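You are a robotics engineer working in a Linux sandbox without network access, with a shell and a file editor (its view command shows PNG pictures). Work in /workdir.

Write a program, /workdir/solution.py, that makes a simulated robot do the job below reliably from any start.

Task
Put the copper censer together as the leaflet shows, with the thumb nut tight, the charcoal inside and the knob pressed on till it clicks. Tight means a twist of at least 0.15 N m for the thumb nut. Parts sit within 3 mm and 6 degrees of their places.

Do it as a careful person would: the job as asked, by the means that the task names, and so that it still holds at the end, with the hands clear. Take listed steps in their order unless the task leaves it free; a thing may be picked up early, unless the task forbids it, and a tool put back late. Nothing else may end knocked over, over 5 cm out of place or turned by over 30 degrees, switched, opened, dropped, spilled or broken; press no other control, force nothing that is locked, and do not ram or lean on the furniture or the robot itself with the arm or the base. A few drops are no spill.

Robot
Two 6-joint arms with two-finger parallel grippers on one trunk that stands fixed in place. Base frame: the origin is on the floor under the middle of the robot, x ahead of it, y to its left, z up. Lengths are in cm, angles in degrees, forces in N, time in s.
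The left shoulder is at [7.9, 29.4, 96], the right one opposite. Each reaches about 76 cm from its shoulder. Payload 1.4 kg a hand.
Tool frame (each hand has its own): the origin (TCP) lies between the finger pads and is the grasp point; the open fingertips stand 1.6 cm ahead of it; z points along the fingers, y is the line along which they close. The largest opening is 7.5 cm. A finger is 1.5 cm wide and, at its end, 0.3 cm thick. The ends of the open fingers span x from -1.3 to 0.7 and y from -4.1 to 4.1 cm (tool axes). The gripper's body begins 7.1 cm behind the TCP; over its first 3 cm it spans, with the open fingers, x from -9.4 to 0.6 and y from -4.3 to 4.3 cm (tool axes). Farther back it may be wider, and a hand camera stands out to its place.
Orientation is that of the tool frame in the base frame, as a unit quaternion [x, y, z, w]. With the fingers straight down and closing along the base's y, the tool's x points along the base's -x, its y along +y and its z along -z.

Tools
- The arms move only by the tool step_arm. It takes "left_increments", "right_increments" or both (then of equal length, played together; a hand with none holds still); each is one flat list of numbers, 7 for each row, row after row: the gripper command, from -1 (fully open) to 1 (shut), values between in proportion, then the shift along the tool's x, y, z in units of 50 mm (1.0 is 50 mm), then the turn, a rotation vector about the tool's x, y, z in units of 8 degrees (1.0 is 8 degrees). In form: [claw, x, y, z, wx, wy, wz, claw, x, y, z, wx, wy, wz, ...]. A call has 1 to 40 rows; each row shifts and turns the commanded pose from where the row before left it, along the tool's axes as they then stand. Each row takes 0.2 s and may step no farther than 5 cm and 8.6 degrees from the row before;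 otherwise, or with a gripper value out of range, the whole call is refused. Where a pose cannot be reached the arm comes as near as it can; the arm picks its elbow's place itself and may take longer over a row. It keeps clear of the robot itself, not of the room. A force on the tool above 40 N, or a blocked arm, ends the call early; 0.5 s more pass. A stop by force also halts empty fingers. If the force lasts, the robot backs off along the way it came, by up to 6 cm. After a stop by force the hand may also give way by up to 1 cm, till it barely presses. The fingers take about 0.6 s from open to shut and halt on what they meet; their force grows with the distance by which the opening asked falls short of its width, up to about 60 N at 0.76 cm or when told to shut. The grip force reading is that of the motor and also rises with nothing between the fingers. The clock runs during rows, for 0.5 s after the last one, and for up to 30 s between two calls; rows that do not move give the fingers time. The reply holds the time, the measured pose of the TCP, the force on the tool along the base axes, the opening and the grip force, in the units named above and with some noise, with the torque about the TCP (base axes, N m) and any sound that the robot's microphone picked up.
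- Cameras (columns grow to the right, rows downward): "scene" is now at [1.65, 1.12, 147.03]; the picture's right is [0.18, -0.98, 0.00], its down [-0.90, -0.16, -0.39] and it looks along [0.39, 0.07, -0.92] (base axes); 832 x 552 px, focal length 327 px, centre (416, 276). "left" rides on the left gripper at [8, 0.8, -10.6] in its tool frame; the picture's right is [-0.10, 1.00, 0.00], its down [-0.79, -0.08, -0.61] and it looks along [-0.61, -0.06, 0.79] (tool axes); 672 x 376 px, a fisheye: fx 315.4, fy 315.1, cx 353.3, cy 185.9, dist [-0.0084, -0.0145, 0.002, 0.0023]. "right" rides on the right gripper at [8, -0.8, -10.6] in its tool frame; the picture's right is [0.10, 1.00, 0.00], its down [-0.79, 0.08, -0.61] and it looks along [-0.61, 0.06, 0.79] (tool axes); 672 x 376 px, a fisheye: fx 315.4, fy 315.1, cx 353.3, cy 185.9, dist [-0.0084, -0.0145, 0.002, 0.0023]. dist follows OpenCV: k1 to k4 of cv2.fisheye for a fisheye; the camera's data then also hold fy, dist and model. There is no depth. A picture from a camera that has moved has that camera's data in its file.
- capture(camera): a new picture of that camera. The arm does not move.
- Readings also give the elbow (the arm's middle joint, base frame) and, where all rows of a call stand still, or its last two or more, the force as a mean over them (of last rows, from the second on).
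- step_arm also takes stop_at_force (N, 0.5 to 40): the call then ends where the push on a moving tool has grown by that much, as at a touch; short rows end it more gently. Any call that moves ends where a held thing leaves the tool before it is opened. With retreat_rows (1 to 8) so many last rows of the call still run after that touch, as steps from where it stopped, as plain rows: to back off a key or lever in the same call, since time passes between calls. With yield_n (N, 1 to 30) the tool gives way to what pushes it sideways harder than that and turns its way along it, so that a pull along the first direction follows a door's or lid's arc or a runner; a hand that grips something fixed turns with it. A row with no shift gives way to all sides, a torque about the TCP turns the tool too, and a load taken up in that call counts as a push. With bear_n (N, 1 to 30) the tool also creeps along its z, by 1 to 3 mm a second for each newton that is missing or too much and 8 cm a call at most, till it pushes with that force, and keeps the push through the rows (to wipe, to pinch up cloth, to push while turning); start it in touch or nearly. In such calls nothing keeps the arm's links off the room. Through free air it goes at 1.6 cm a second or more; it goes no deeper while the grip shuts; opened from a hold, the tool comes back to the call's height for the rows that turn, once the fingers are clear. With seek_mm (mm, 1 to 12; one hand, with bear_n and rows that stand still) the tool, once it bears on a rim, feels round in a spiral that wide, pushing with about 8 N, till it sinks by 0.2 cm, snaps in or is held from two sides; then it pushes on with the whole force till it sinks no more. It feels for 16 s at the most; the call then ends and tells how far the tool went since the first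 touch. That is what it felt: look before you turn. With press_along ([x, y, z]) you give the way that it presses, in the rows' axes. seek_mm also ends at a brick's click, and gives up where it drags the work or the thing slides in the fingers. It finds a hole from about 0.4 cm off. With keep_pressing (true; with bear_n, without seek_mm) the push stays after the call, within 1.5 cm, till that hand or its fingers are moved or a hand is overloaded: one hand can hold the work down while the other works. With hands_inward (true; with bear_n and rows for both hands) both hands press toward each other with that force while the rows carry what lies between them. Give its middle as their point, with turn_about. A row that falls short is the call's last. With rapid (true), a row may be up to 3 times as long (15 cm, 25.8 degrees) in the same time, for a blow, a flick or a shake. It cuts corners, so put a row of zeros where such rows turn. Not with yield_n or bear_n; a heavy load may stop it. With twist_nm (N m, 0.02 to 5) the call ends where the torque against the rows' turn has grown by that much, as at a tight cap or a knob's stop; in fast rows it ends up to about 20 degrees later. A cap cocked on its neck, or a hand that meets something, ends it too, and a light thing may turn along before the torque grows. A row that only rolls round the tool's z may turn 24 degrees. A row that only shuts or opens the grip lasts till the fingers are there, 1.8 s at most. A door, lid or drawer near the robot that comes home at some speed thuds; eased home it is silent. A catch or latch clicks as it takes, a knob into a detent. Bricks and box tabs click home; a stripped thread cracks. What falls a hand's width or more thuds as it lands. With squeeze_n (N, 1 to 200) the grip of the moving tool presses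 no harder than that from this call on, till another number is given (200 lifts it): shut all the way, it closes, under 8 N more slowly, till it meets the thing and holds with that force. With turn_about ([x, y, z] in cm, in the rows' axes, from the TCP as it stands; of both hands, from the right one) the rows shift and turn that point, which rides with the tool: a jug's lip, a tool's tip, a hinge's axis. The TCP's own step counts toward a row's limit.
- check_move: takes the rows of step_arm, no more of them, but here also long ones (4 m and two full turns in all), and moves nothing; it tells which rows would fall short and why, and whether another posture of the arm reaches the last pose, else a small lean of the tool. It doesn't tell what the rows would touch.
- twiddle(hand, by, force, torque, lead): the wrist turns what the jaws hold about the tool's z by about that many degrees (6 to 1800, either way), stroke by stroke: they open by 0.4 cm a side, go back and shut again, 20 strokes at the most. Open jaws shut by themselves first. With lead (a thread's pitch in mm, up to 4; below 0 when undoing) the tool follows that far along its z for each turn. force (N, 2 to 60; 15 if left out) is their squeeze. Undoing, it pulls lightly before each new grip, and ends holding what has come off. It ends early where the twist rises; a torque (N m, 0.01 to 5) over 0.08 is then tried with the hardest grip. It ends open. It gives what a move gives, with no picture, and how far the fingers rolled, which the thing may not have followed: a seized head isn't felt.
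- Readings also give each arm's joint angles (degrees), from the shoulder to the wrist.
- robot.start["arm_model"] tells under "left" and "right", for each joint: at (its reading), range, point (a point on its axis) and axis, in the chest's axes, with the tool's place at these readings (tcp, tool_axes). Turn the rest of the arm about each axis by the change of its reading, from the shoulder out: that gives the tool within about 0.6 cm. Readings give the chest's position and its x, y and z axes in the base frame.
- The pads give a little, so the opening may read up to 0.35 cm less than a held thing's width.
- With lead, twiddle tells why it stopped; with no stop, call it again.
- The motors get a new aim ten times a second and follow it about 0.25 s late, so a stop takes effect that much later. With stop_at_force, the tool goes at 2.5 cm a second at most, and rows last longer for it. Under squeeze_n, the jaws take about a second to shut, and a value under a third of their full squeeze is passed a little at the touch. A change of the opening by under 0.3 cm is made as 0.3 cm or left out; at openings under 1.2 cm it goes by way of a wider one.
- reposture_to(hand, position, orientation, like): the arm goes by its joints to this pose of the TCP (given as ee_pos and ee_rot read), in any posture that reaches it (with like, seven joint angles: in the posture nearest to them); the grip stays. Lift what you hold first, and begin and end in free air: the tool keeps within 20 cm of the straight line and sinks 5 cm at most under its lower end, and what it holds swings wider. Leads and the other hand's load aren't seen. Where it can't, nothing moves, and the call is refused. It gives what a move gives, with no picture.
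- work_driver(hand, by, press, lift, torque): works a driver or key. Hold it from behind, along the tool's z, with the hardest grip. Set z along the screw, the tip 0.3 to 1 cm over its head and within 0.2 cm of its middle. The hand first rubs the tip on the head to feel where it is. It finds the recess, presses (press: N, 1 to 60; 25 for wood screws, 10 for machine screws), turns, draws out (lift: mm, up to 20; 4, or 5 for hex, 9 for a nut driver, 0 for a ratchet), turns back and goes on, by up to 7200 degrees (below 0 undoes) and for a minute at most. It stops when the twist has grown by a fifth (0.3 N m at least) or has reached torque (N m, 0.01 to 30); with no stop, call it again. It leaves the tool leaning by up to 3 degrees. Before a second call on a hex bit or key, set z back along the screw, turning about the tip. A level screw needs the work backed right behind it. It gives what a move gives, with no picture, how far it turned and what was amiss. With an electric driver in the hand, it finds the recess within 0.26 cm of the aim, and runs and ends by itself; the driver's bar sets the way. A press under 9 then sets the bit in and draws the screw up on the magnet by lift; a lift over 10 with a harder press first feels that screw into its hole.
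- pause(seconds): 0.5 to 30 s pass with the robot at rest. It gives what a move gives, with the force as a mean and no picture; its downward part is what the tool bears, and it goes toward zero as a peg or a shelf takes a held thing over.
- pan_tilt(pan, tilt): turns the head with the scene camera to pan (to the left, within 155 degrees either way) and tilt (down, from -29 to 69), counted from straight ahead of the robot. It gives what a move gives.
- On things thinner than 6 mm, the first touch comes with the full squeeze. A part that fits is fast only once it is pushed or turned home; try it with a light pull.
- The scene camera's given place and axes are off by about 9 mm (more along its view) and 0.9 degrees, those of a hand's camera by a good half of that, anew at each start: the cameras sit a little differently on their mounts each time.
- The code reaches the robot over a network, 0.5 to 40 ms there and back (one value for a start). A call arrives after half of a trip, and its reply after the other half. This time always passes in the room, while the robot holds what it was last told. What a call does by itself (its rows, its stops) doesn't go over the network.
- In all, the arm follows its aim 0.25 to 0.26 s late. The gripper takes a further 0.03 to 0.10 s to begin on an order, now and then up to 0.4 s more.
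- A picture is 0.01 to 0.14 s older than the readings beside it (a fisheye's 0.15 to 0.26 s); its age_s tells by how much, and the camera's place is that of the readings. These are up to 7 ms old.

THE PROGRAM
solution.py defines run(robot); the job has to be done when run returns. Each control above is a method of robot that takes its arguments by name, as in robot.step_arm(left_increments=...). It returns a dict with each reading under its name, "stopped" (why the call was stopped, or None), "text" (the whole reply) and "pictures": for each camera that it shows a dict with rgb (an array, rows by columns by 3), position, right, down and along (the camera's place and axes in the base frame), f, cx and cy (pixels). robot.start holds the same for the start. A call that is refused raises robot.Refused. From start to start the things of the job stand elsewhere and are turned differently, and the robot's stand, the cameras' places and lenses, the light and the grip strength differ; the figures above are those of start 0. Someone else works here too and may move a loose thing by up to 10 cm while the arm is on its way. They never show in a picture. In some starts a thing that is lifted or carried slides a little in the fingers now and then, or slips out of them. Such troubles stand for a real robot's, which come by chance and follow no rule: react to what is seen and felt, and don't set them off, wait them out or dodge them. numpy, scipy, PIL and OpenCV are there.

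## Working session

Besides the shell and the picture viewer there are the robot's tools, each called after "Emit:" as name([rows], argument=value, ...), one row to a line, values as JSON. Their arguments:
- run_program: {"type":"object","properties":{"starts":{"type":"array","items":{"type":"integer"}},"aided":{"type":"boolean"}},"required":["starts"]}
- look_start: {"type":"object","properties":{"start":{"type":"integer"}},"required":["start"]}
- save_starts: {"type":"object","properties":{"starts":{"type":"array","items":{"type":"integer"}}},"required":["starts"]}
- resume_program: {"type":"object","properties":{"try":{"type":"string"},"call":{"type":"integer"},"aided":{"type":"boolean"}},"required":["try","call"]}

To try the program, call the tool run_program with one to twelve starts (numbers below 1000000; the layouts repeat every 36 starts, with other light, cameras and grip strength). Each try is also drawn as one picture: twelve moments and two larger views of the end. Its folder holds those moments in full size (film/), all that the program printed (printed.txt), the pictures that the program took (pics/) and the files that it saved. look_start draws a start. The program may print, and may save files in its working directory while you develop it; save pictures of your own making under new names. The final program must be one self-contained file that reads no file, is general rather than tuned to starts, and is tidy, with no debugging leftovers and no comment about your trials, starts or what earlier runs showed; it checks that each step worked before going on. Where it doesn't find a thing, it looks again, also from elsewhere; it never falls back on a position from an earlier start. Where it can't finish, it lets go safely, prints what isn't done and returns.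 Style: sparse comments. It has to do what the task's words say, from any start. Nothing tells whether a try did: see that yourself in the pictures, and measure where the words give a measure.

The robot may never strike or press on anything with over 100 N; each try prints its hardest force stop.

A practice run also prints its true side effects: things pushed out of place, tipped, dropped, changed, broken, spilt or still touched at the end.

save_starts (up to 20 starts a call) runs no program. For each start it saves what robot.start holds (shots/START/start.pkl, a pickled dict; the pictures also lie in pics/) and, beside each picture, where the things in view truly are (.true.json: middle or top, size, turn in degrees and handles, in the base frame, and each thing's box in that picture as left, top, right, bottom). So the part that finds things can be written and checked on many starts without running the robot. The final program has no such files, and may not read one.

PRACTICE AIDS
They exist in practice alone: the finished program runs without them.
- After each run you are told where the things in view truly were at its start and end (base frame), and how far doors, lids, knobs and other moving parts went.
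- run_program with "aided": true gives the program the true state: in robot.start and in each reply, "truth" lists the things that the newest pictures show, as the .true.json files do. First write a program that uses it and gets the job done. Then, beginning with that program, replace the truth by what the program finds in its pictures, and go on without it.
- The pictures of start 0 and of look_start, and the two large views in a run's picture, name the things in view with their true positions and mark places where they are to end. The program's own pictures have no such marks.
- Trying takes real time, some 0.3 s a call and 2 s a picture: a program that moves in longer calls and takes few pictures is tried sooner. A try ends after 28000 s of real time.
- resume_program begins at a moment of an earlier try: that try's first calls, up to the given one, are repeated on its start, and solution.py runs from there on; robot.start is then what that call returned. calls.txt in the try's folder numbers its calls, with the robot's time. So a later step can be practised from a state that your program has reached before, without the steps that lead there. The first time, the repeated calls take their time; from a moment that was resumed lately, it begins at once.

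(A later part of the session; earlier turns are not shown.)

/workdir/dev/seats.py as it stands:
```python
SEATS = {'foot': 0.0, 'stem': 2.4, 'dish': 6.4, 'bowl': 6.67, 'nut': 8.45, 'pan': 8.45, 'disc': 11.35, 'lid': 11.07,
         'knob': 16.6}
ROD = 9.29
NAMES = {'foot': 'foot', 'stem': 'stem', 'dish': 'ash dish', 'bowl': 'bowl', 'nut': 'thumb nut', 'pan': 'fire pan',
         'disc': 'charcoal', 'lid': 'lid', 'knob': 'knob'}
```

```bash
cd /workdir; ls; ls dev; wc -l dev/*.py; cat build.sh; cat show.sh
```

```text
build.sh
dev
pics
runs
shots
show.sh
solution.py
start0
base.py
bench.py
bundle.py
cal.pkl
cal0.pkl
ck.py
dbg.py
errmodel.py
fing.pkl
fingers.py
fingfit.py
hands.py
lib.py
looks.py
mkres.py
mont.py
motion.py
motion_old.py
plan.py
plantest.py
plot.py
prof.json
seats.py
shapes.py
sight.py
survey.py
task.py
vision.py
x1.py
x2.py
x3.py
x4.py
    74 dev/base.py
   142 dev/bench.py
    87 dev/bundle.py
     3 dev/ck.py
    57 dev/dbg.py
    24 dev/errmodel.py
    49 dev/fingers.py
    49 dev/fingfit.py
   176 dev/hands.py
    72 dev/lib.py
    13 dev/looks.py
     3 dev/mkres.py
    17 dev/mont.py
   296 dev/motion.py
   196 dev/motion_old.py
   167 dev/plan.py
    29 dev/plantest.py
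    20 dev/plot.py
     5 dev/seats.py
    20 dev/shapes.py
   125 dev/sight.py
    55 dev/survey.py
    91 dev/task.py
   168 dev/vision.py
    37 dev/x1.py
    38 dev/x2.py
     7 dev/x3.py
    26 dev/x4.py
  2046 total
#!/bin/bash
cd /workdir/dev
cat motion.py vision.py shapes.py seats.py sight.py fingers.py survey.py bench.py plan.py hands.py task.py dbg.py $@ > ../solution.py
python3 -c "import ast;ast.parse(open('/workdir/solution.py').read())"
#!/bin/bash
# show.sh [run glob] : dbg without the noise
d=$(ls -d /workdir/runs/${1:-*} | tail -1); echo $d
grep -v -e ' search ' -e ' fit ' -e ' hold [01]' $d/dbg.txt | sed -e 's/LOOK \([a-z]*\) .*held/LOOK \1 held/' | cut -c1-${2:-230}
```

```bash
cd /workdir; cat dev/motion.py
```

```text
from collections import namedtuple

import numpy as np
import cv2
from scipy.spatial.transform import Rotation

TABLE = 74.0
UP = np.array([0.0, 0.0, 1.0])
MOVING = [0, 1, 3, 4, 5, 6]
PLAY = np.array([0.45, 0.038, 0.037, 0.95, 0.85, 0.85])
GIVE = np.array([0, 0.009, 0.005, 0.02, 0.03, 0.03])
FULL_OPEN = 7.5


def turn(v):
    return cv2.Rodrigues(np.asarray(v, float))[0]


def turn_of(R):
    return Rotation.from_matrix(R).as_rotvec()


def unit(v):
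    return v / np.linalg.norm(v, axis=-1, keepdims=True)


def eased(rows):
    """Shares of a move, one for each row, slow at both ends."""
    n = int(1.4 * rows) + 1
    u = np.arange(1, n + 1) / n
    return 0.25 * u + 0.75 * u * u * (3 - 2 * u)


def attitude(yaw, lean, bank=0.0):
    """Fingers down, then leaning by `lean` degrees toward the heading `yaw`."""
    R = Rotation.from_euler('ZXY', [yaw, bank, -lean], degrees=True).as_matrix()
    return R @ np.diag([-1.0, 1.0, -1.0])


class Trouble(Exception):
    pass


class Arm:
    """One arm. Poses are true ones, as far as its camera tells; moves make up for the play in each joint."""

    def __init__(self, link, name):
        self.link, self.name = link, name
        model = link.state['arm_model'][name]
        chest = np.array(link.state['chest position'], float)
        self.zero = np.array(model['at'])[MOVING]
        self.limits = np.array(model['range'])[MOVING]
        self.points = np.array(model['point'])[MOVING] + chest
        self.axes = unit(np.array(model['axis'])[MOVING])
        self.tcp = np.array(model['tcp']) + chest
        self.tool = Rotation.from_matrix(np.array(model['tool_axes']).T).as_matrix()
        self.base = self.points[0, :2]
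        self.side = 1 if self.base[1] > 0 else -1
        self.claw = -1.0
        self.shift, self.twist = np.zeros(3), np.zeros(3)
        self.sag, self.stiffness, self.weight = np.zeros(6), np.ones(6), 0.0
        self.doubt = np.diag(np.r_[[0.5] * 3, [0.05] * 3] ** 2)
        self.load = self.hold = self.style = self.mount = self.grey = None
        self.read()
        self.aim, self.seen_from = self.q.copy(), self.p

    def chain(self, q):
        """The tool's pose as the motors tell it, with each joint's axis and a point on that."""
        R, t, axes, points = np.eye(3), np.zeros(3), [], []
        for a, p, d in zip(self.axes, self.points, np.radians(q - self.zero)):
            axes.append(R @ a)
            points.append(R @ p + t)
            Q = turn(a * d)
            t, R = t + R @ (p - Q @ p), R @ Q
        return R @ self.tcp + t, R @ self.tool, np.array(axes), np.array(points)

    def jacobian(self, q):
        p, R, axes, points = self.chain(q)
        return p + self.shift, turn(self.twist @ axes[3:]) @ R, np.vstack([np.cross(axes, p - points).T, axes.T])

    def fk(self, q):
        p, R, axes, _ = self.chain(q)
        return p + self.shift, turn(self.twist @ axes[3:]) @ R

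    def ik(self, p, R, q=None, spare=0.0):
        """Joint angles for a pose, or None where it is out of reach."""
        q = np.array([-self.side * self.heading(p), 25, 90, 55, 90, 0] if q is None else q, float)
        weight = np.array([1, 1, 1, 20, 20, 20.0])
        low, high = self.limits[:, 0] + 2 + spare, self.limits[:, 1] - 2 - spare
        low[2] = 24 + 2 * spare
        for _ in range(25):
            p0, R0, J = self.jacobian(q)
            e, J = np.r_[p - p0, turn_of(R @ R0.T)] * weight, J * weight[:, None]
            if np.abs(e).max() < 2e-3:
                return q
            d = np.degrees(np.linalg.solve(J.T @ J + 0.05 * np.eye(6), J.T @ e))
            q = np.clip(q + d * min(1, 25 / np.abs(d).max()), low, high)
        return None

    def heading(self, p):
        return np.degrees(np.arctan2(p[1] - self.base[1], p[0] - self.base[0]))

    def read(self):
        """Take the readings; the TCP's and the elbow's places refine the rounded joint angles."""
        s, n = self.link.state, self.name
        q = np.array(s[n + '_joint angles'])[MOVING]
        p, R, axes, points = self.chain(q)
        elbow = np.zeros((3, 6))
        elbow[:, :2] = np.cross(axes[:2], points[2] - points[:2]).T
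        read = Rotation.from_quat(s[n + '_ee_rot']).as_matrix()
        A = np.vstack([np.cross(axes, p - points).T / 0.01, axes.T / 7e-4, elbow / 0.015, np.eye(6) / 5e-4])
        b = np.r_[(s[n + '_ee_pos'] - p) / 0.01, turn_of(read @ R.T) / 7e-4,
                  (s[n + '_elbow'] - points[2]) / 0.015, np.zeros(6)]
        self.q = q + np.degrees(np.linalg.lstsq(A, b, rcond=None)[0])
        self.p, self.R = self.fk(self.q)
        self.width = s[n + '_gripper_width']

    def correct(self, shift, twist):
        self.shift = self.shift + shift
        self.twist = self.twist + np.linalg.solve(self.chain(self.q)[2][3:].T, twist)
        self.p, self.R = self.fk(self.q)

    def held(self):
        return self.hold.moved(self.R, self.p)

    def play(self, aims, **options):
        """Send a list of joint aims as rows; returns why the arm stopped early, if it did."""
        for i in range(0, len(aims), 40):
            rows, (p0, R0) = [], self.chain(self.aim)[:2]
            for q in aims[i:i + 40]:
                p, R = self.chain(q)[:2]
                rows += [self.claw, *(R0.T @ (p - p0) / 5), *(np.degrees(turn_of(R0.T @ R)) / 8)]
                p0, R0, self.aim = p, R, q
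            reply = self.link.call('step_arm', **{self.name + '_increments': [float(v) for v in rows]}, **options)
            if reply['stopped']:
                self.aim = self.q + self.sag
            self.check_load('left the tool' in (reply['stopped'] or ''))
            if reply['stopped']:
                return reply['stopped']
        return None

    def check_load(self, lost=False):
        if self.load and (lost or self.width < 0.5 * GRIPS[self.load.name].width):
            name, self.load, self.hold = self.load.name, None, None
            self.bear(0)
            raise Trouble(f'the {NAMES[name]} slipped out of the fingers')

    def bear(self, weight):
        self.sag = self.sag + GIVE * self.jacobian(self.q)[2][2] * (weight - self.weight)
        self.weight = weight

    def usual_play(self, q):
        """Each joint's play; at the shoulder and the elbow it grows with the load that they bear."""
        p, _, _, points = self.chain(q)
        play = PLAY.copy()
        play[1:3] *= np.maximum(np.linalg.norm((p - points[1:3])[:, :2], axis=1), 18) * (1 + self.weight / 30)
        return play

    def follow(self, path, free=True, **options):
        """Run through a joint path, leading each joint by its play in the way that it goes."""
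        start, begun, path = self.q.copy(), self.p, np.array(path)
        idle = np.abs(path - start).max(0) < 0.15
        lead = self.aim - start - self.sag
        anchor, aims = start.copy(), []
        for q in path:
            going, play = np.abs(q - anchor) > 0.06, self.usual_play(q) * self.stiffness
            wanted = np.where(going, np.sign(q - anchor) * play, np.clip(lead, -play, play))
            lead = lead + np.clip(wanted * ~idle - lead, -2.5, 2.5)
            anchor = np.where(going, q, anchor)
            aims.append(np.where(idle, start, q) + self.sag + lead)
        stopped = self.play(self.in_steps(aims + aims[-1:]), **options)
        if free and not stopped:
            late = path[-1] - (path[-4] if len(path) > 3 else start)
            driven = ~idle & (np.abs(late) > 0.15) & (np.sign(late) == np.sign(lead))
            off = self.aim - self.q - self.sag
            miss = np.where(driven, path[-1] - self.q, off - np.clip(off, -1.3 * play, 1.3 * play))
            share = np.where(driven, np.clip(np.linalg.norm(self.p - begun) / 15, 0.2, 0.7), 0.7)
            self.sag = self.sag + (0.7 + share) / 2 * miss
            self.stiffness = np.clip(self.stiffness * (1 + np.sign(lead) * (0.7 - share) / 2 * miss / play), 0.6, 1.5)
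        return stopped

    def in_steps(self, aims):
        out, last = [], self.aim
        for q in aims:
            (p0, R0), (p1, R1) = self.fk(last), self.fk(q)
            n = int(max(np.linalg.norm(p1 - p0) / 4.5, np.degrees(np.linalg.norm(turn_of(R0.T @ R1))) / 8)) + 1
            out += [last + (q - last) * (k + 1) / n for k in range(n)]
            last = q
        return out

    def line(self, p, R, step, q=None):
        """Joint path along a straight line, eased at both ends; None where part of it is out of reach."""
        q = self.q if q is None else q
        p0, R0 = self.fk(q)
        w = turn_of(R @ R0.T)
        path = []
        for u in eased(max(np.linalg.norm(p - p0) / step, np.degrees(np.linalg.norm(w)) / (2.0 + step))):
            q = self.ik(p0 + u * (p - p0), turn(u * w) @ R0, q)
            if q is None:
                return None
            path.append(q)
        return path

    def sweep(self, goal, step=3.0, q=None):
        """Joint path straight in the joints."""
        q = self.q if q is None else q
        rows = max(np.linalg.norm(self.fk(goal)[0] - self.fk(q)[0]) / step, np.abs(goal - q).max() / (2.0 + step))
        return [q + u * (goal - q) for u in eased(rows)]

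    def go(self, p, R=None, step=1.5, **options):
        path = self.line(np.asarray(p, float), self.R if R is None else R, step)
        if path is None:
            raise Trouble(f'the {self.name} arm cannot reach {np.round(p, 1)}')
        return self.follow(path, **options)

    def turns_to(self, point, goal):
        """The turns of the shoulder and the wrist alone that bring a point of the tool (tool axes) to `goal`."""
        q = self.q.copy()
        for _ in range(4):
            p, R, J = self.jacobian(q)
            J = J[:3] + np.cross(J[3:].T, R @ point).T
            q[[1, 3, 4]] += np.degrees(np.linalg.solve(J[:, [1, 3, 4]], goal - p - R @ point))
        return q - self.q

    def nudge(self, point, goal, within=0.05, tries=6):
        """Set the wrist so that the shoulder alone will lower a point to `goal`. A run-up makes joints stop truly."""
        for done in range(tries):
            need = self.turns_to(point, goal) * [0, 0, 0, 1, 1, 0]
            need *= np.abs(need) > np.degrees(within / 24)
            if not need.any():
                return done == 0
            back = np.where(np.abs(need) < 1.5, need - 2.0 * (need != 0), 0)
            rows = int(np.abs(need - back).max() / 0.7) + 1
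            self.follow([self.q + back * u for u in (0.5, 1, 1) if back.any()]
                        + [self.q + back + (need - back) * min(k / rows, 1) for k in range(1, rows + 2)])
            dbg('      nudge', need[3:5], '->', self.turns_to(point, goal)[3:5], 'stiff', self.stiffness[3:5])
        return False

    def dip(self, point, z, force=4.0):
        """Take a point to the level z by the shoulder alone, on an arc that the other joints' play cannot spoil."""
        way = np.sign((self.p + self.R @ point)[2] - z)
        for first in (True, False, False, False, False):
            lever = -self.jacobian(self.q)[2][2, 1]
            left = way * np.degrees(((self.p + self.R @ point)[2] - z) / lever)
            beyond = way * (self.aim - self.q - self.sag)[1] - self.usual_play(self.q)[1] * self.stiffness[1]
            spare = force * lever * GIVE[1] - beyond
            if left < 0.2 or spare < 0.15:
                break
            if first:
                rows = int(left / 0.45) + 2
                self.follow([self.q + way * left * (k + 1) / rows * np.eye(6)[1] for k in range(rows)], False)
            else:
                self.play([self.aim + way * min(left + 0.2, spare, 0.7) * np.eye(6)[1]] * 2)
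            dbg('      dip', (self.p + self.R @ point)[2] - z, 'aim-q', (self.aim - self.q)[1], 'sag', self.sag[1], 'play', self.usual_play(self.q)[1] * self.stiffness[1])

    def stir(self, small, large, turns=2):
        """Lead the wrist round a spiral from `small` to `large` degrees, and back to where it began."""
        u = np.arange(1, 6 * turns + 1) / (6 * turns)
        angle = 2 * np.pi * (turns * u + large)
        aims = np.tile(self.aim, (len(u) + 2, 1))
        aims[:-2, 3:5] += (small + (large - small) * u[:, None]) * np.c_[np.cos(angle), np.sin(angle)]
        self.play(list(aims))

    def push(self, way, rows=2, **options):
        """Move the aim by `way`, whatever the arm does: it gives way, so this sets how hard it presses."""
        step = np.degrees(np.linalg.solve(self.jacobian(self.q)[2], np.r_[way, 0, 0, 0]))
        return self.play([self.aim + step * (k + 1) / rows for k in range(rows)], **options)

    def rest(self):
        """Wait till the arm has stopped creeping."""
        for _ in range(4):
            before = self.p
            self.link.call('pause', seconds=0.5)
            self.check_load()
            if np.linalg.norm(self.p - before) < 0.06:
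                break

    def grip(self, width, squeeze=200, rows=2):
        self.claw = float(np.clip(1 - 2 * width / FULL_OPEN, -1, 1))
        self.play([self.aim] * rows, squeeze_n=squeeze)


class Link:
    """The robot, with its newest readings."""

    def __init__(self, robot):
        self.robot, self.state, self.arms = robot, robot.start, []
        self.arms = [Arm(self, 'left'), Arm(self, 'right')]

    def call(self, control, **arguments):
        reply = getattr(self.robot, control)(**arguments)
        if 'left_ee_pos' in reply:
            self.state = reply
            for arm in self.arms:
                arm.read()
        return reply
```

```bash
cd /workdir; cat dev/vision.py dev/shapes.py dev/seats.py dev/sight.py
```

```text
class Camera:
    """A picture with the place of the camera that took it."""

    def __init__(self, shot):
        self.rgb = np.asarray(shot['rgb'], np.float32)
        self.size = np.array(self.rgb.shape[1::-1])
        self.at = np.array(shot['position'], float)
        self.R = Rotation.from_matrix(np.array([shot['right'], shot['down'], shot['along']]).T).as_matrix()
        self.f = np.array([shot['f'], shot.get('fy', shot['f'])])
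        self.centre = np.array([shot['cx'], shot['cy']])
        self.dist = np.array(shot['dist']) if shot.get('model') == 'fisheye' else None

    def bend(self, angle):
        return angle * (1 + sum(k * angle ** (2 * i + 2) for i, k in enumerate(self.dist)))

    def project(self, points):
        c = (points - self.at) @ self.R
        if self.dist is None:
            return c[..., :2] / np.maximum(c[..., 2:], 1e-3) * self.f + self.centre
        r = np.maximum(np.hypot(c[..., :1], c[..., 1:2]), 1e-9)
        return c[..., :2] / r * self.bend(np.minimum(np.arctan2(r, c[..., 2:]), 1.5)) * self.f + self.centre

    def rays(self, pixels):
        m = (pixels - self.centre) / self.f
        if self.dist is None:
            return unit(np.concatenate([m, np.ones_like(m[..., :1])], -1)) @ self.R.T
        r = np.maximum(np.linalg.norm(m, axis=-1, keepdims=True), 1e-9)
        angle = r.copy()
        for _ in range(6):
            angle += r - self.bend(angle)
        return np.concatenate([m / r * np.sin(angle), np.cos(angle)], -1) @ self.R.T

    def sees(self, pixels, margin=3):
        inside = np.all((pixels >= margin) & (pixels < self.size - margin), -1)
        if self.dist is not None:
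            inside &= np.linalg.norm((pixels - self.centre) / self.f, axis=-1) < 1.03
        return inside


def sample(image, pixels):
    pixels = pixels.astype(np.float32)
    return cv2.remap(image, pixels[..., 0], pixels[..., 1], cv2.INTER_LINEAR, borderMode=cv2.BORDER_REPLICATE)


class Shape:
    """A solid of revolution. Each piece is a material with its profile (r, z), run with the solid on the left."""

    def __init__(self, *pieces, creases=(), solid=True):
        a, b, stuff, joined = [], [], [], []
        for material, profile in pieces:
            profile = np.array(profile, float).reshape(-1, 2)
            a += list(profile[:-1])
            b += list(profile[1:])
            stuff += [material] * (len(profile) - 1)
            joined += [True] * (len(profile) - 2) + [False]
        self.solid, self.creases = solid, np.array(creases, float).reshape(-1, 2)
        self.a, self.b, self.stuff = np.array(a), np.array(b), np.array(stuff)
        self.run = unit(self.b - self.a)
        self.normal = np.c_[self.run[:, 1], -self.run[:, 0]]
        self.radius, self.height = np.maximum(self.a, self.b).max(0)
        self.corners = [i for i in np.flatnonzero(joined) if self.run[i] @ self.normal[i + 1] > 0]

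    def hit(self, eye, rays):
        """Distance along each ray to the surface and the piece of the profile that it meets; in the shape's frame."""
        d = rays[:, None, :]
        nr, nz = self.normal.T
        c = (self.normal * self.a).sum(1)
        g0, g1 = c - nz * eye[2], -nz * d[..., 2]
        A = nr ** 2 * (d[..., 0] ** 2 + d[..., 1] ** 2) - g1 ** 2
        B = nr ** 2 * (d[..., 0] * eye[0] + d[..., 1] * eye[1]) - g0 * g1
        C = nr ** 2 * (eye[0] ** 2 + eye[1] ** 2) - g0 ** 2
        square = np.where(np.abs(nr) < 1e-6, 0, B * B - A * C)
        root = np.sqrt(np.maximum(square, 0))
        best = np.full(A.shape, np.inf)
        for sign in (-1, 1):
            t = (-B + sign * root) / np.where(np.abs(A) < 1e-12, 1e-12, A)
            r = np.hypot(eye[0] + t * d[..., 0], eye[1] + t * d[..., 1]) - self.a[:, 0]
            z = eye[2] + t * d[..., 2] - self.a[:, 1]
            along = r * self.run[:, 0] + z * self.run[:, 1]
            on = (square >= 0) & (t > 0) & (np.abs(r * nr + z * nz) < 1e-4)
            on &= (along >= 0) & (along <= np.linalg.norm(self.b - self.a, axis=1))
            best = np.where(on, np.minimum(best, t), best)
        return best.min(1), best.argmin(1)

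    def edges(self, eye, gap):
        """Points where an edge may show, with tangent, outward way, piece of the profile and whether it is a crease."""
        rho, phi0 = max(np.hypot(eye[0], eye[1]), 1e-6), np.arctan2(eye[1], eye[0])
        nr, nz = self.normal.T
        level = nr * self.a[:, 0] - nz * (eye[2] - self.a[:, 1])
        out = []

        def add(r, z, phi, n, circle, i, crease):
            c, s, o = np.cos(phi + phi0), np.sin(phi + phi0), np.ones_like(phi)
            tangent = [-s, c, 0 * o] if circle else [self.run[i, 0] * c, self.run[i, 0] * s, self.run[i, 1] * o]
            out.append(np.c_[r * c, r * s, z * o, *tangent, n[0] * c, n[0] * s, n[1] * o, i * o, crease * o])

        def around(r):
            n = max(12, int(2 * np.pi * r / gap))
            return (np.arange(n) + 0.5) * 2 * np.pi / n

        for i in self.corners:
            phi = around(self.b[i, 0])
            phi = phi[(nr[i] * rho * np.cos(phi) > level[i]) != (nr[i + 1] * rho * np.cos(phi) > level[i + 1])]
            add(*self.b[i], phi, self.normal[i] + self.normal[i + 1], True, i, False)
        for i in np.flatnonzero((nr > 0.05) & (np.abs(level) < nr * rho)):
            n = int(np.linalg.norm(self.b[i] - self.a[i]) / gap + 0.5)
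            r, z = (self.a[i] + (np.arange(n)[:, None] + 0.5) / max(n, 1) * (self.b[i] - self.a[i])).T
            for sign in (-1, 1):
                add(r, z, np.full(n, sign * np.arccos(level[i] / (nr[i] * rho))), self.normal[i], False, i, False)
        for r, z in self.creases:
            add(r, z, around(max(r, 0.6)), (-1, 0), True, np.linalg.norm(self.b - (r, z), axis=1).argmin(), True)
        out = np.vstack(out)
        return out[:, :3], out[:, 3:6], out[:, 6:9], out[:, 9].astype(int), out[:, 10] > 0


class Body:
    """A shape standing at `at` (the middle of its underside), with its axis along `up`."""

    def __init__(self, shape, at, up=UP):
        self.shape, self.at, self.up = shape, np.array(at, float), unit(np.array(up, float))

    def axes(self):
        x = unit(np.cross([0.0, 1.0, 0.0] if abs(self.up[1]) < 0.9 else UP, self.up))
        return np.c_[x, np.cross(self.up, x), self.up]

    def point(self, height):
        return self.at + height * self.up

    def moved(self, R, shift):
        return Body(self.shape, R @ self.at + shift, R @ self.up)

    def hit(self, eye, rays):
        R = self.axes()
        return self.shape.hit((eye - self.at) @ R, rays @ R)

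    def overlaps(self, other, eye):
        ways = [body.point(body.shape.height / 2) - eye for body in (self, other)]
        sizes = [np.hypot(body.shape.radius, body.shape.height / 2) for body in (self, other)]
        spread = sum(np.arcsin(min(size / np.linalg.norm(way), 1)) for size, way in zip(sizes, ways))
        return unit(ways[0]) @ unit(ways[1]) > np.cos(spread)

    def outline(self, cam, others=(), gap=2.5):
        """Visible edge points: in space, in the picture, their outward normals there, materials, and creases."""
        R = self.axes()
        pixel = np.linalg.norm(self.point(self.shape.height / 2) - cam.at) / cam.f[0]
        X, tangent, way, piece, crease = self.shape.edges((cam.at - self.at) @ R, gap * pixel)
        X, tangent, way = X @ R.T + self.at, tangent @ R.T, way @ R.T
        far = np.linalg.norm(X - cam.at, axis=1)
        out = unit(np.cross(tangent, X - cam.at))
        out *= np.where((out * way).sum(1) < 0, -1, 1)[:, None]
        keep = self.hit(cam.at, unit(X - cam.at + out * 0.004 * ~crease[:, None]))[0] > far - 0.12
        behind, what = self.hit(cam.at, unit(X + 1.5 * pixel * out - cam.at))
        stuff = self.shape.stuff[piece]
        keep &= crease | np.isinf(behind) | (self.shape.stuff[what] != stuff)
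        for other in filter(lambda other: self.overlaps(other, cam.at), others):
            for step in (-2, 2):
                behind, what = other.hit(cam.at, unit(X + step * pixel * out - cam.at))
                keep &= behind > far
                if step > 0:
                    keep &= crease | np.isinf(behind) | (other.shape.stuff[what] != stuff)
        uv = cam.project(X)
        along = unit(cam.project(X + 0.01 * tangent) - uv + 1e-12)
        normal = np.c_[along[:, 1], -along[:, 0]]
        normal *= np.sign(((cam.project(X + 0.01 * out) - uv) * normal).sum(1))[:, None]
        keep &= cam.sees(uv)
        return X[keep], uv[keep], normal[keep], stuff[keep], crease[keep]


SHAPES = {
    'foot': Shape(('green', [0, 0, 5.29, 0, 5.59, 0.31, 5.59, 1.56, 4.89, 2.24, 3.6, 2.4, 0.29, 2.4]), ('brass', [0.29, 2.4,
                  0.29, 9.11, 0.19, 9.29, 0, 9.29]), solid=False),
    'stem': Shape(('wood', [0.36, 0, 1.39, 0, 1.39, 0.84, 0.98, 1.28, 1.27, 1.87, 1.27, 2.08, 0.98, 2.65, 1.4, 3.12,
                  1.4, 3.97, 0.36, 3.97, 0.36, 0]), creases=[0.36, 3.97]),
    'dish': Shape(('brass', [1, 0, 2.76, 0, 2.8, 1.18, 2.63, 1.18, 2.59, 0.22, 0.31, 0.22, 0.31, 0, 1, 0])),
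    'bowl': Shape(('copper', [0.28, 0, 1.6, 0, 1.6, 0.4, 1.1, 0.8, 1.1, 1.2, 2.75, 1.37, 3.81, 2.16, 4.29, 3.02, 4.66,
                  3.94, 4.84, 4.96, 4.5, 4.96, 4.41, 3.94, 4.04, 3.02, 2.8, 1.79, 0.28, 1.79, 0.28, 0]), creases=[4.5,
                  4.96, 0.28, 1.79]),
    'nut': Shape(('brass', [0.29, 0, 0.93, 0, 0.93, 0.49, 1.37, 0.49, 1.37, 1.25, 1.24, 1.38, 0.29, 1.38, 0.29, 0]),
                  creases=[0.29, 1.38]),
    'pan': Shape(('black', [0, 2.7, 2.3, 2.7, 2.3, 0, 2.48, 0, 2.47, 3.27, 2.3, 3.27, 2.3, 2.9, 0, 2.9])),
    'disc': Shape(('black', [0, 0, 1.55, 0, 1.64, 0.09, 1.64, 1.19, 1.55, 1.28, 0, 1.28])),
    'lid': Shape(('copper', [0, 0, 4.46, 0, 4.46, 0.56, 4.94, 0.56, 4.94, 0.78, 4.65, 0.78, 4.36, 1.9, 3.5, 2.98,
                  2.65, 3.62, 0.84, 4.1]), ('brass', [0.84, 4.1, 0.84, 5.57, 0.35, 5.57, 0.35, 6.32, 0.23, 6.47, 0,
                  6.47])),
    'knob': Shape(('wood', [0, 0, 1.01, 0, 1.23, 0.37, 1.23, 1.62, 0.56, 2.42, 0, 2.5])),
}
SEATS = {'foot': 0.0, 'stem': 2.4, 'dish': 6.4, 'bowl': 6.67, 'nut': 8.45, 'pan': 8.45, 'disc': 11.35, 'lid': 11.07,
         'knob': 16.6}
ROD = 9.29
NAMES = {'foot': 'foot', 'stem': 'stem', 'dish': 'ash dish', 'bowl': 'bowl', 'nut': 'thumb nut', 'pan': 'fire pan',
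         'disc': 'charcoal', 'lid': 'lid', 'knob': 'knob'}


def ramp(x, a, b):
    return np.clip((x - a) / (b - a), 0, 1)


def table_colour(cam):
    """The grey of the table's middle, which the other colours are measured against."""
    grid = np.stack(np.meshgrid(np.arange(43, 55, 0.5), np.arange(-20, 20, 0.5), [TABLE]), -1).reshape(1, -1, 3)
    uv = cam.project(grid)
    px = sample(cv2.blur(cam.rgb, (3, 3)), uv)[cam.sees(uv)]
    px = px[px.mean(1) > 0.6 * np.percentile(px.mean(1), 75)]
    tint = np.log((px[:, 0] + px[:, 1] + 8) / (px[:, 2] + 4))
    return np.median(px[tint <= np.percentile(tint, 50)], 0)


def materials(cam, grey):
    """For each material, a map of how much each pixel looks like it."""
    c = np.log((cv2.GaussianBlur(cam.rgb, (0, 0), 0.7) + 4) / (grey + 4)).astype(np.float32)
    u, v, light = c[..., 0] - c[..., 1], c[..., 1] - c[..., 2], c[..., 1]
    yellow = ramp(v - 1.3 * u, 0.12, 0.32)
    red = ramp(u, 0.14, 0.22) * (1 - yellow)
    shiny = u + 0.25 * light
    smooth = cv2.GaussianBlur(np.dstack([u, v]), (0, 0), 1.0)
    return {'green': ramp(u, -0.035, -0.075) * ramp(v, 0.03, 0.09) * ramp(light, -1.1, -0.8),
            'brass': yellow * ramp(u, 0.0, 0.08),
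            'copper': red * ramp(shiny, 0.12, 0.24),
            'wood': red * ramp(shiny, 0.36, 0.22) * ramp(light, -0.25, -0.5),
            'black': ramp(light, -0.65, -0.9) * ramp(u, 0.2, 0.1),
            'table': ramp(np.abs(smooth[..., 0]), 0.09, 0.05) * ramp(np.abs(smooth[..., 1]), 0.08, 0.05)
            * ramp(light, -0.8, -0.6) * ramp(light, 0.3, 0.2)}


def stuff_along(cam, stuff, pixels):
    out = np.zeros(pixels.shape[:2], np.float32)
    for material in set(stuff):
        out[stuff == material] = sample(cam.looks[material], pixels[stuff == material])
    return out


def search(cam, bodies, reach, others=(), scales=(1.0,)):
    """Slide the bodies' outline over the picture, up to `reach` cm; gives the best score and the shift in space."""
    uv, normal, stuff, core = [], [], [], []
    for body in bodies:
        _, at, out, material, crease = body.outline(cam, [b for b in [*bodies, *others] if b is not body])
        uv, normal, stuff = [*uv, *at[~crease]], [*normal, *out[~crease]], [*stuff, *material[~crease]]
        core += list((at[~crease] + cam.project(body.point(body.shape.height / 2))) / 2)
    if len(uv) < 12:
        return None, np.zeros(3)
    uv, normal, stuff, core = (np.array(v)[::1 + len(uv) // 90] for v in (uv, normal, stuff, core))
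    middle = np.mean([body.point(body.shape.height / 2) for body in bodies], 0)
    far, centre = np.linalg.norm(middle - cam.at), cam.project(middle)
    pixel = far / cam.f[0]
    band = np.clip(0.14 * max(body.shape.radius for body in bodies) / pixel, 1.5, 4)
    n = min(int(reach / pixel / (0.6 * band)) + 1, 60)
    steps = np.arange(-n, n + 1) * 0.6 * band
    shifts = np.stack(np.meshgrid(steps, steps), -1).reshape(1, -1, 2)
    best = (-1.0, None, None)
    for scale in scales:
        at, deep = (centre + (p - centre) * scale for p in (uv, core))
        inner, within, outer = (stuff_along(cam, stuff, p[:, None] + shifts) for p in
                                (at - band * normal, deep, at + band * normal))
        shown = 1 - sample(cam.hidden, at[:, None] + shifts)
        share = 0.25 * (len(bodies) == 1 and bodies[0].shape.solid)
        score = (shown * ((1 - share) * inner + share * within - outer)).sum(0)
        score /= np.maximum(shown.sum(0), 0.45 * len(at))
        if score.max() > best[0]:
            best = (float(score.max()), shifts[0, score.argmax()], scale)
    score, shift, scale = best
    return score, cam.at + cam.rays(centre + shift) * far / scale - middle


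def match(cam, body, others, reach):
    """Look across the outline for the picture's edges; gives the points, normals, offsets in pixels and weights."""
    X, uv, normal, stuff, crease = body.outline(cam, others)
    keep = sample(cam.hidden, uv[None])[0] < 0.5 if len(X) else slice(None)
    X, uv, normal, stuff, crease = X[keep], uv[keep], normal[keep], stuff[keep], crease[keep]
    if not len(X):
        return X, normal, np.zeros(0), np.zeros(0), crease
    s = np.arange(-reach - 3, reach + 3.1, 0.5)
    line = uv[:, None] + s[:, None] * normal[:, None]
    beside = normal[:, None, ::-1] * [1, -1]
    colour = sum(sample(cam.rgb, line + k * beside) for k in (-1, 0, 1)) / 3
    change = colour[:, 8:-4] - colour[:, 4:-8]
    slope = np.linalg.norm(colour[:, 2:] - colour[:, :-2], axis=2)
    slope = cv2.GaussianBlur(slope, (5, 1), 1.0)
    like = stuff_along(cam, stuff, line)
    inside, outside = like[:, 1:-11], like[:, 11:-1]
    fits = np.where(crease[:, None], inside * ramp(-change.sum(2) / (colour[:, 4:-8].sum(2) + 20), 0.03, 0.3),
                    np.clip(inside - outside, 0, 1))
    mid = slope[:, 5:-5]
    peak = (mid >= slope[:, 4:-6]) & (mid > slope[:, 6:-4])
    merit = peak * fits * np.sqrt(mid) * np.exp(-0.5 * (s[6:-6] / reach) ** 2)
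    rows, k = np.arange(len(X)), merit.argmax(1)
    a, b, c = (slope[rows, k + 5 + i] for i in (-1, 0, 1))
    offset = s[k + 6] + 0.25 * (a - c) / np.minimum(a - 2 * b + c, -1e-6)
    weight = (merit[rows, k] > 0) * ramp(fits[rows, k], 0.15, 0.6) * ramp(b, 2, 9)
    return X, normal, np.where(weight > 0, offset, 0), weight, crease


def pull(cam, X, normal):
    """How many pixels each edge point moves along its normal for each cm that it moves in space."""
    uv = cam.project(X)
    return np.stack([((cam.project(X + 1e-3 * e) - uv) * normal).sum(1) * 1e3 for e in np.eye(3)], 1)


def evidence(cam, body, others, reach):
    """The edges found for a body: points, pulls, offsets, weights for a fit, and the share that fits."""
    X, normal, offset, weight, crease = match(cam, body, others, reach)
    share = ((weight > 0.05) & (np.abs(offset) < 1.0))[~crease].sum() / max((~crease).sum(), 15)
    weight = weight / (1 + (offset / (0.25 * reach)) ** 2) ** 2
    return X, pull(cam, X, normal), offset, weight / 0.4 ** 2 / (1 + weight.sum() / 50), share


def fit_body(cam, body, others, loose, tilt, start=None):
    """Fit a body's place and axis to the picture, within about `loose` cm and `tilt` degrees of where it is."""
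    prior = np.diag(1 / np.r_[np.ones(3) * loose, np.ones(3) * np.radians(tilt)] ** 2)
    middle, x = body.point(body.shape.height / 2), np.r_[np.zeros(3) if start is None else start, 0, 0, 0]
    for reach in (6, 4, 3, 2, 2, 0):
        fitted = body.moved(turn(x[3:]), middle + x[:3] - turn(x[3:]) @ middle)
        if reach:
            X, G, offset, weight, share = evidence(cam, fitted, others, reach)
            J = np.c_[G, np.cross(X - middle - x[:3], G)]
            x += np.linalg.solve(J.T @ (J * weight[:, None]) + prior, J.T @ (weight * offset) - prior @ x)
    return fitted, share
```

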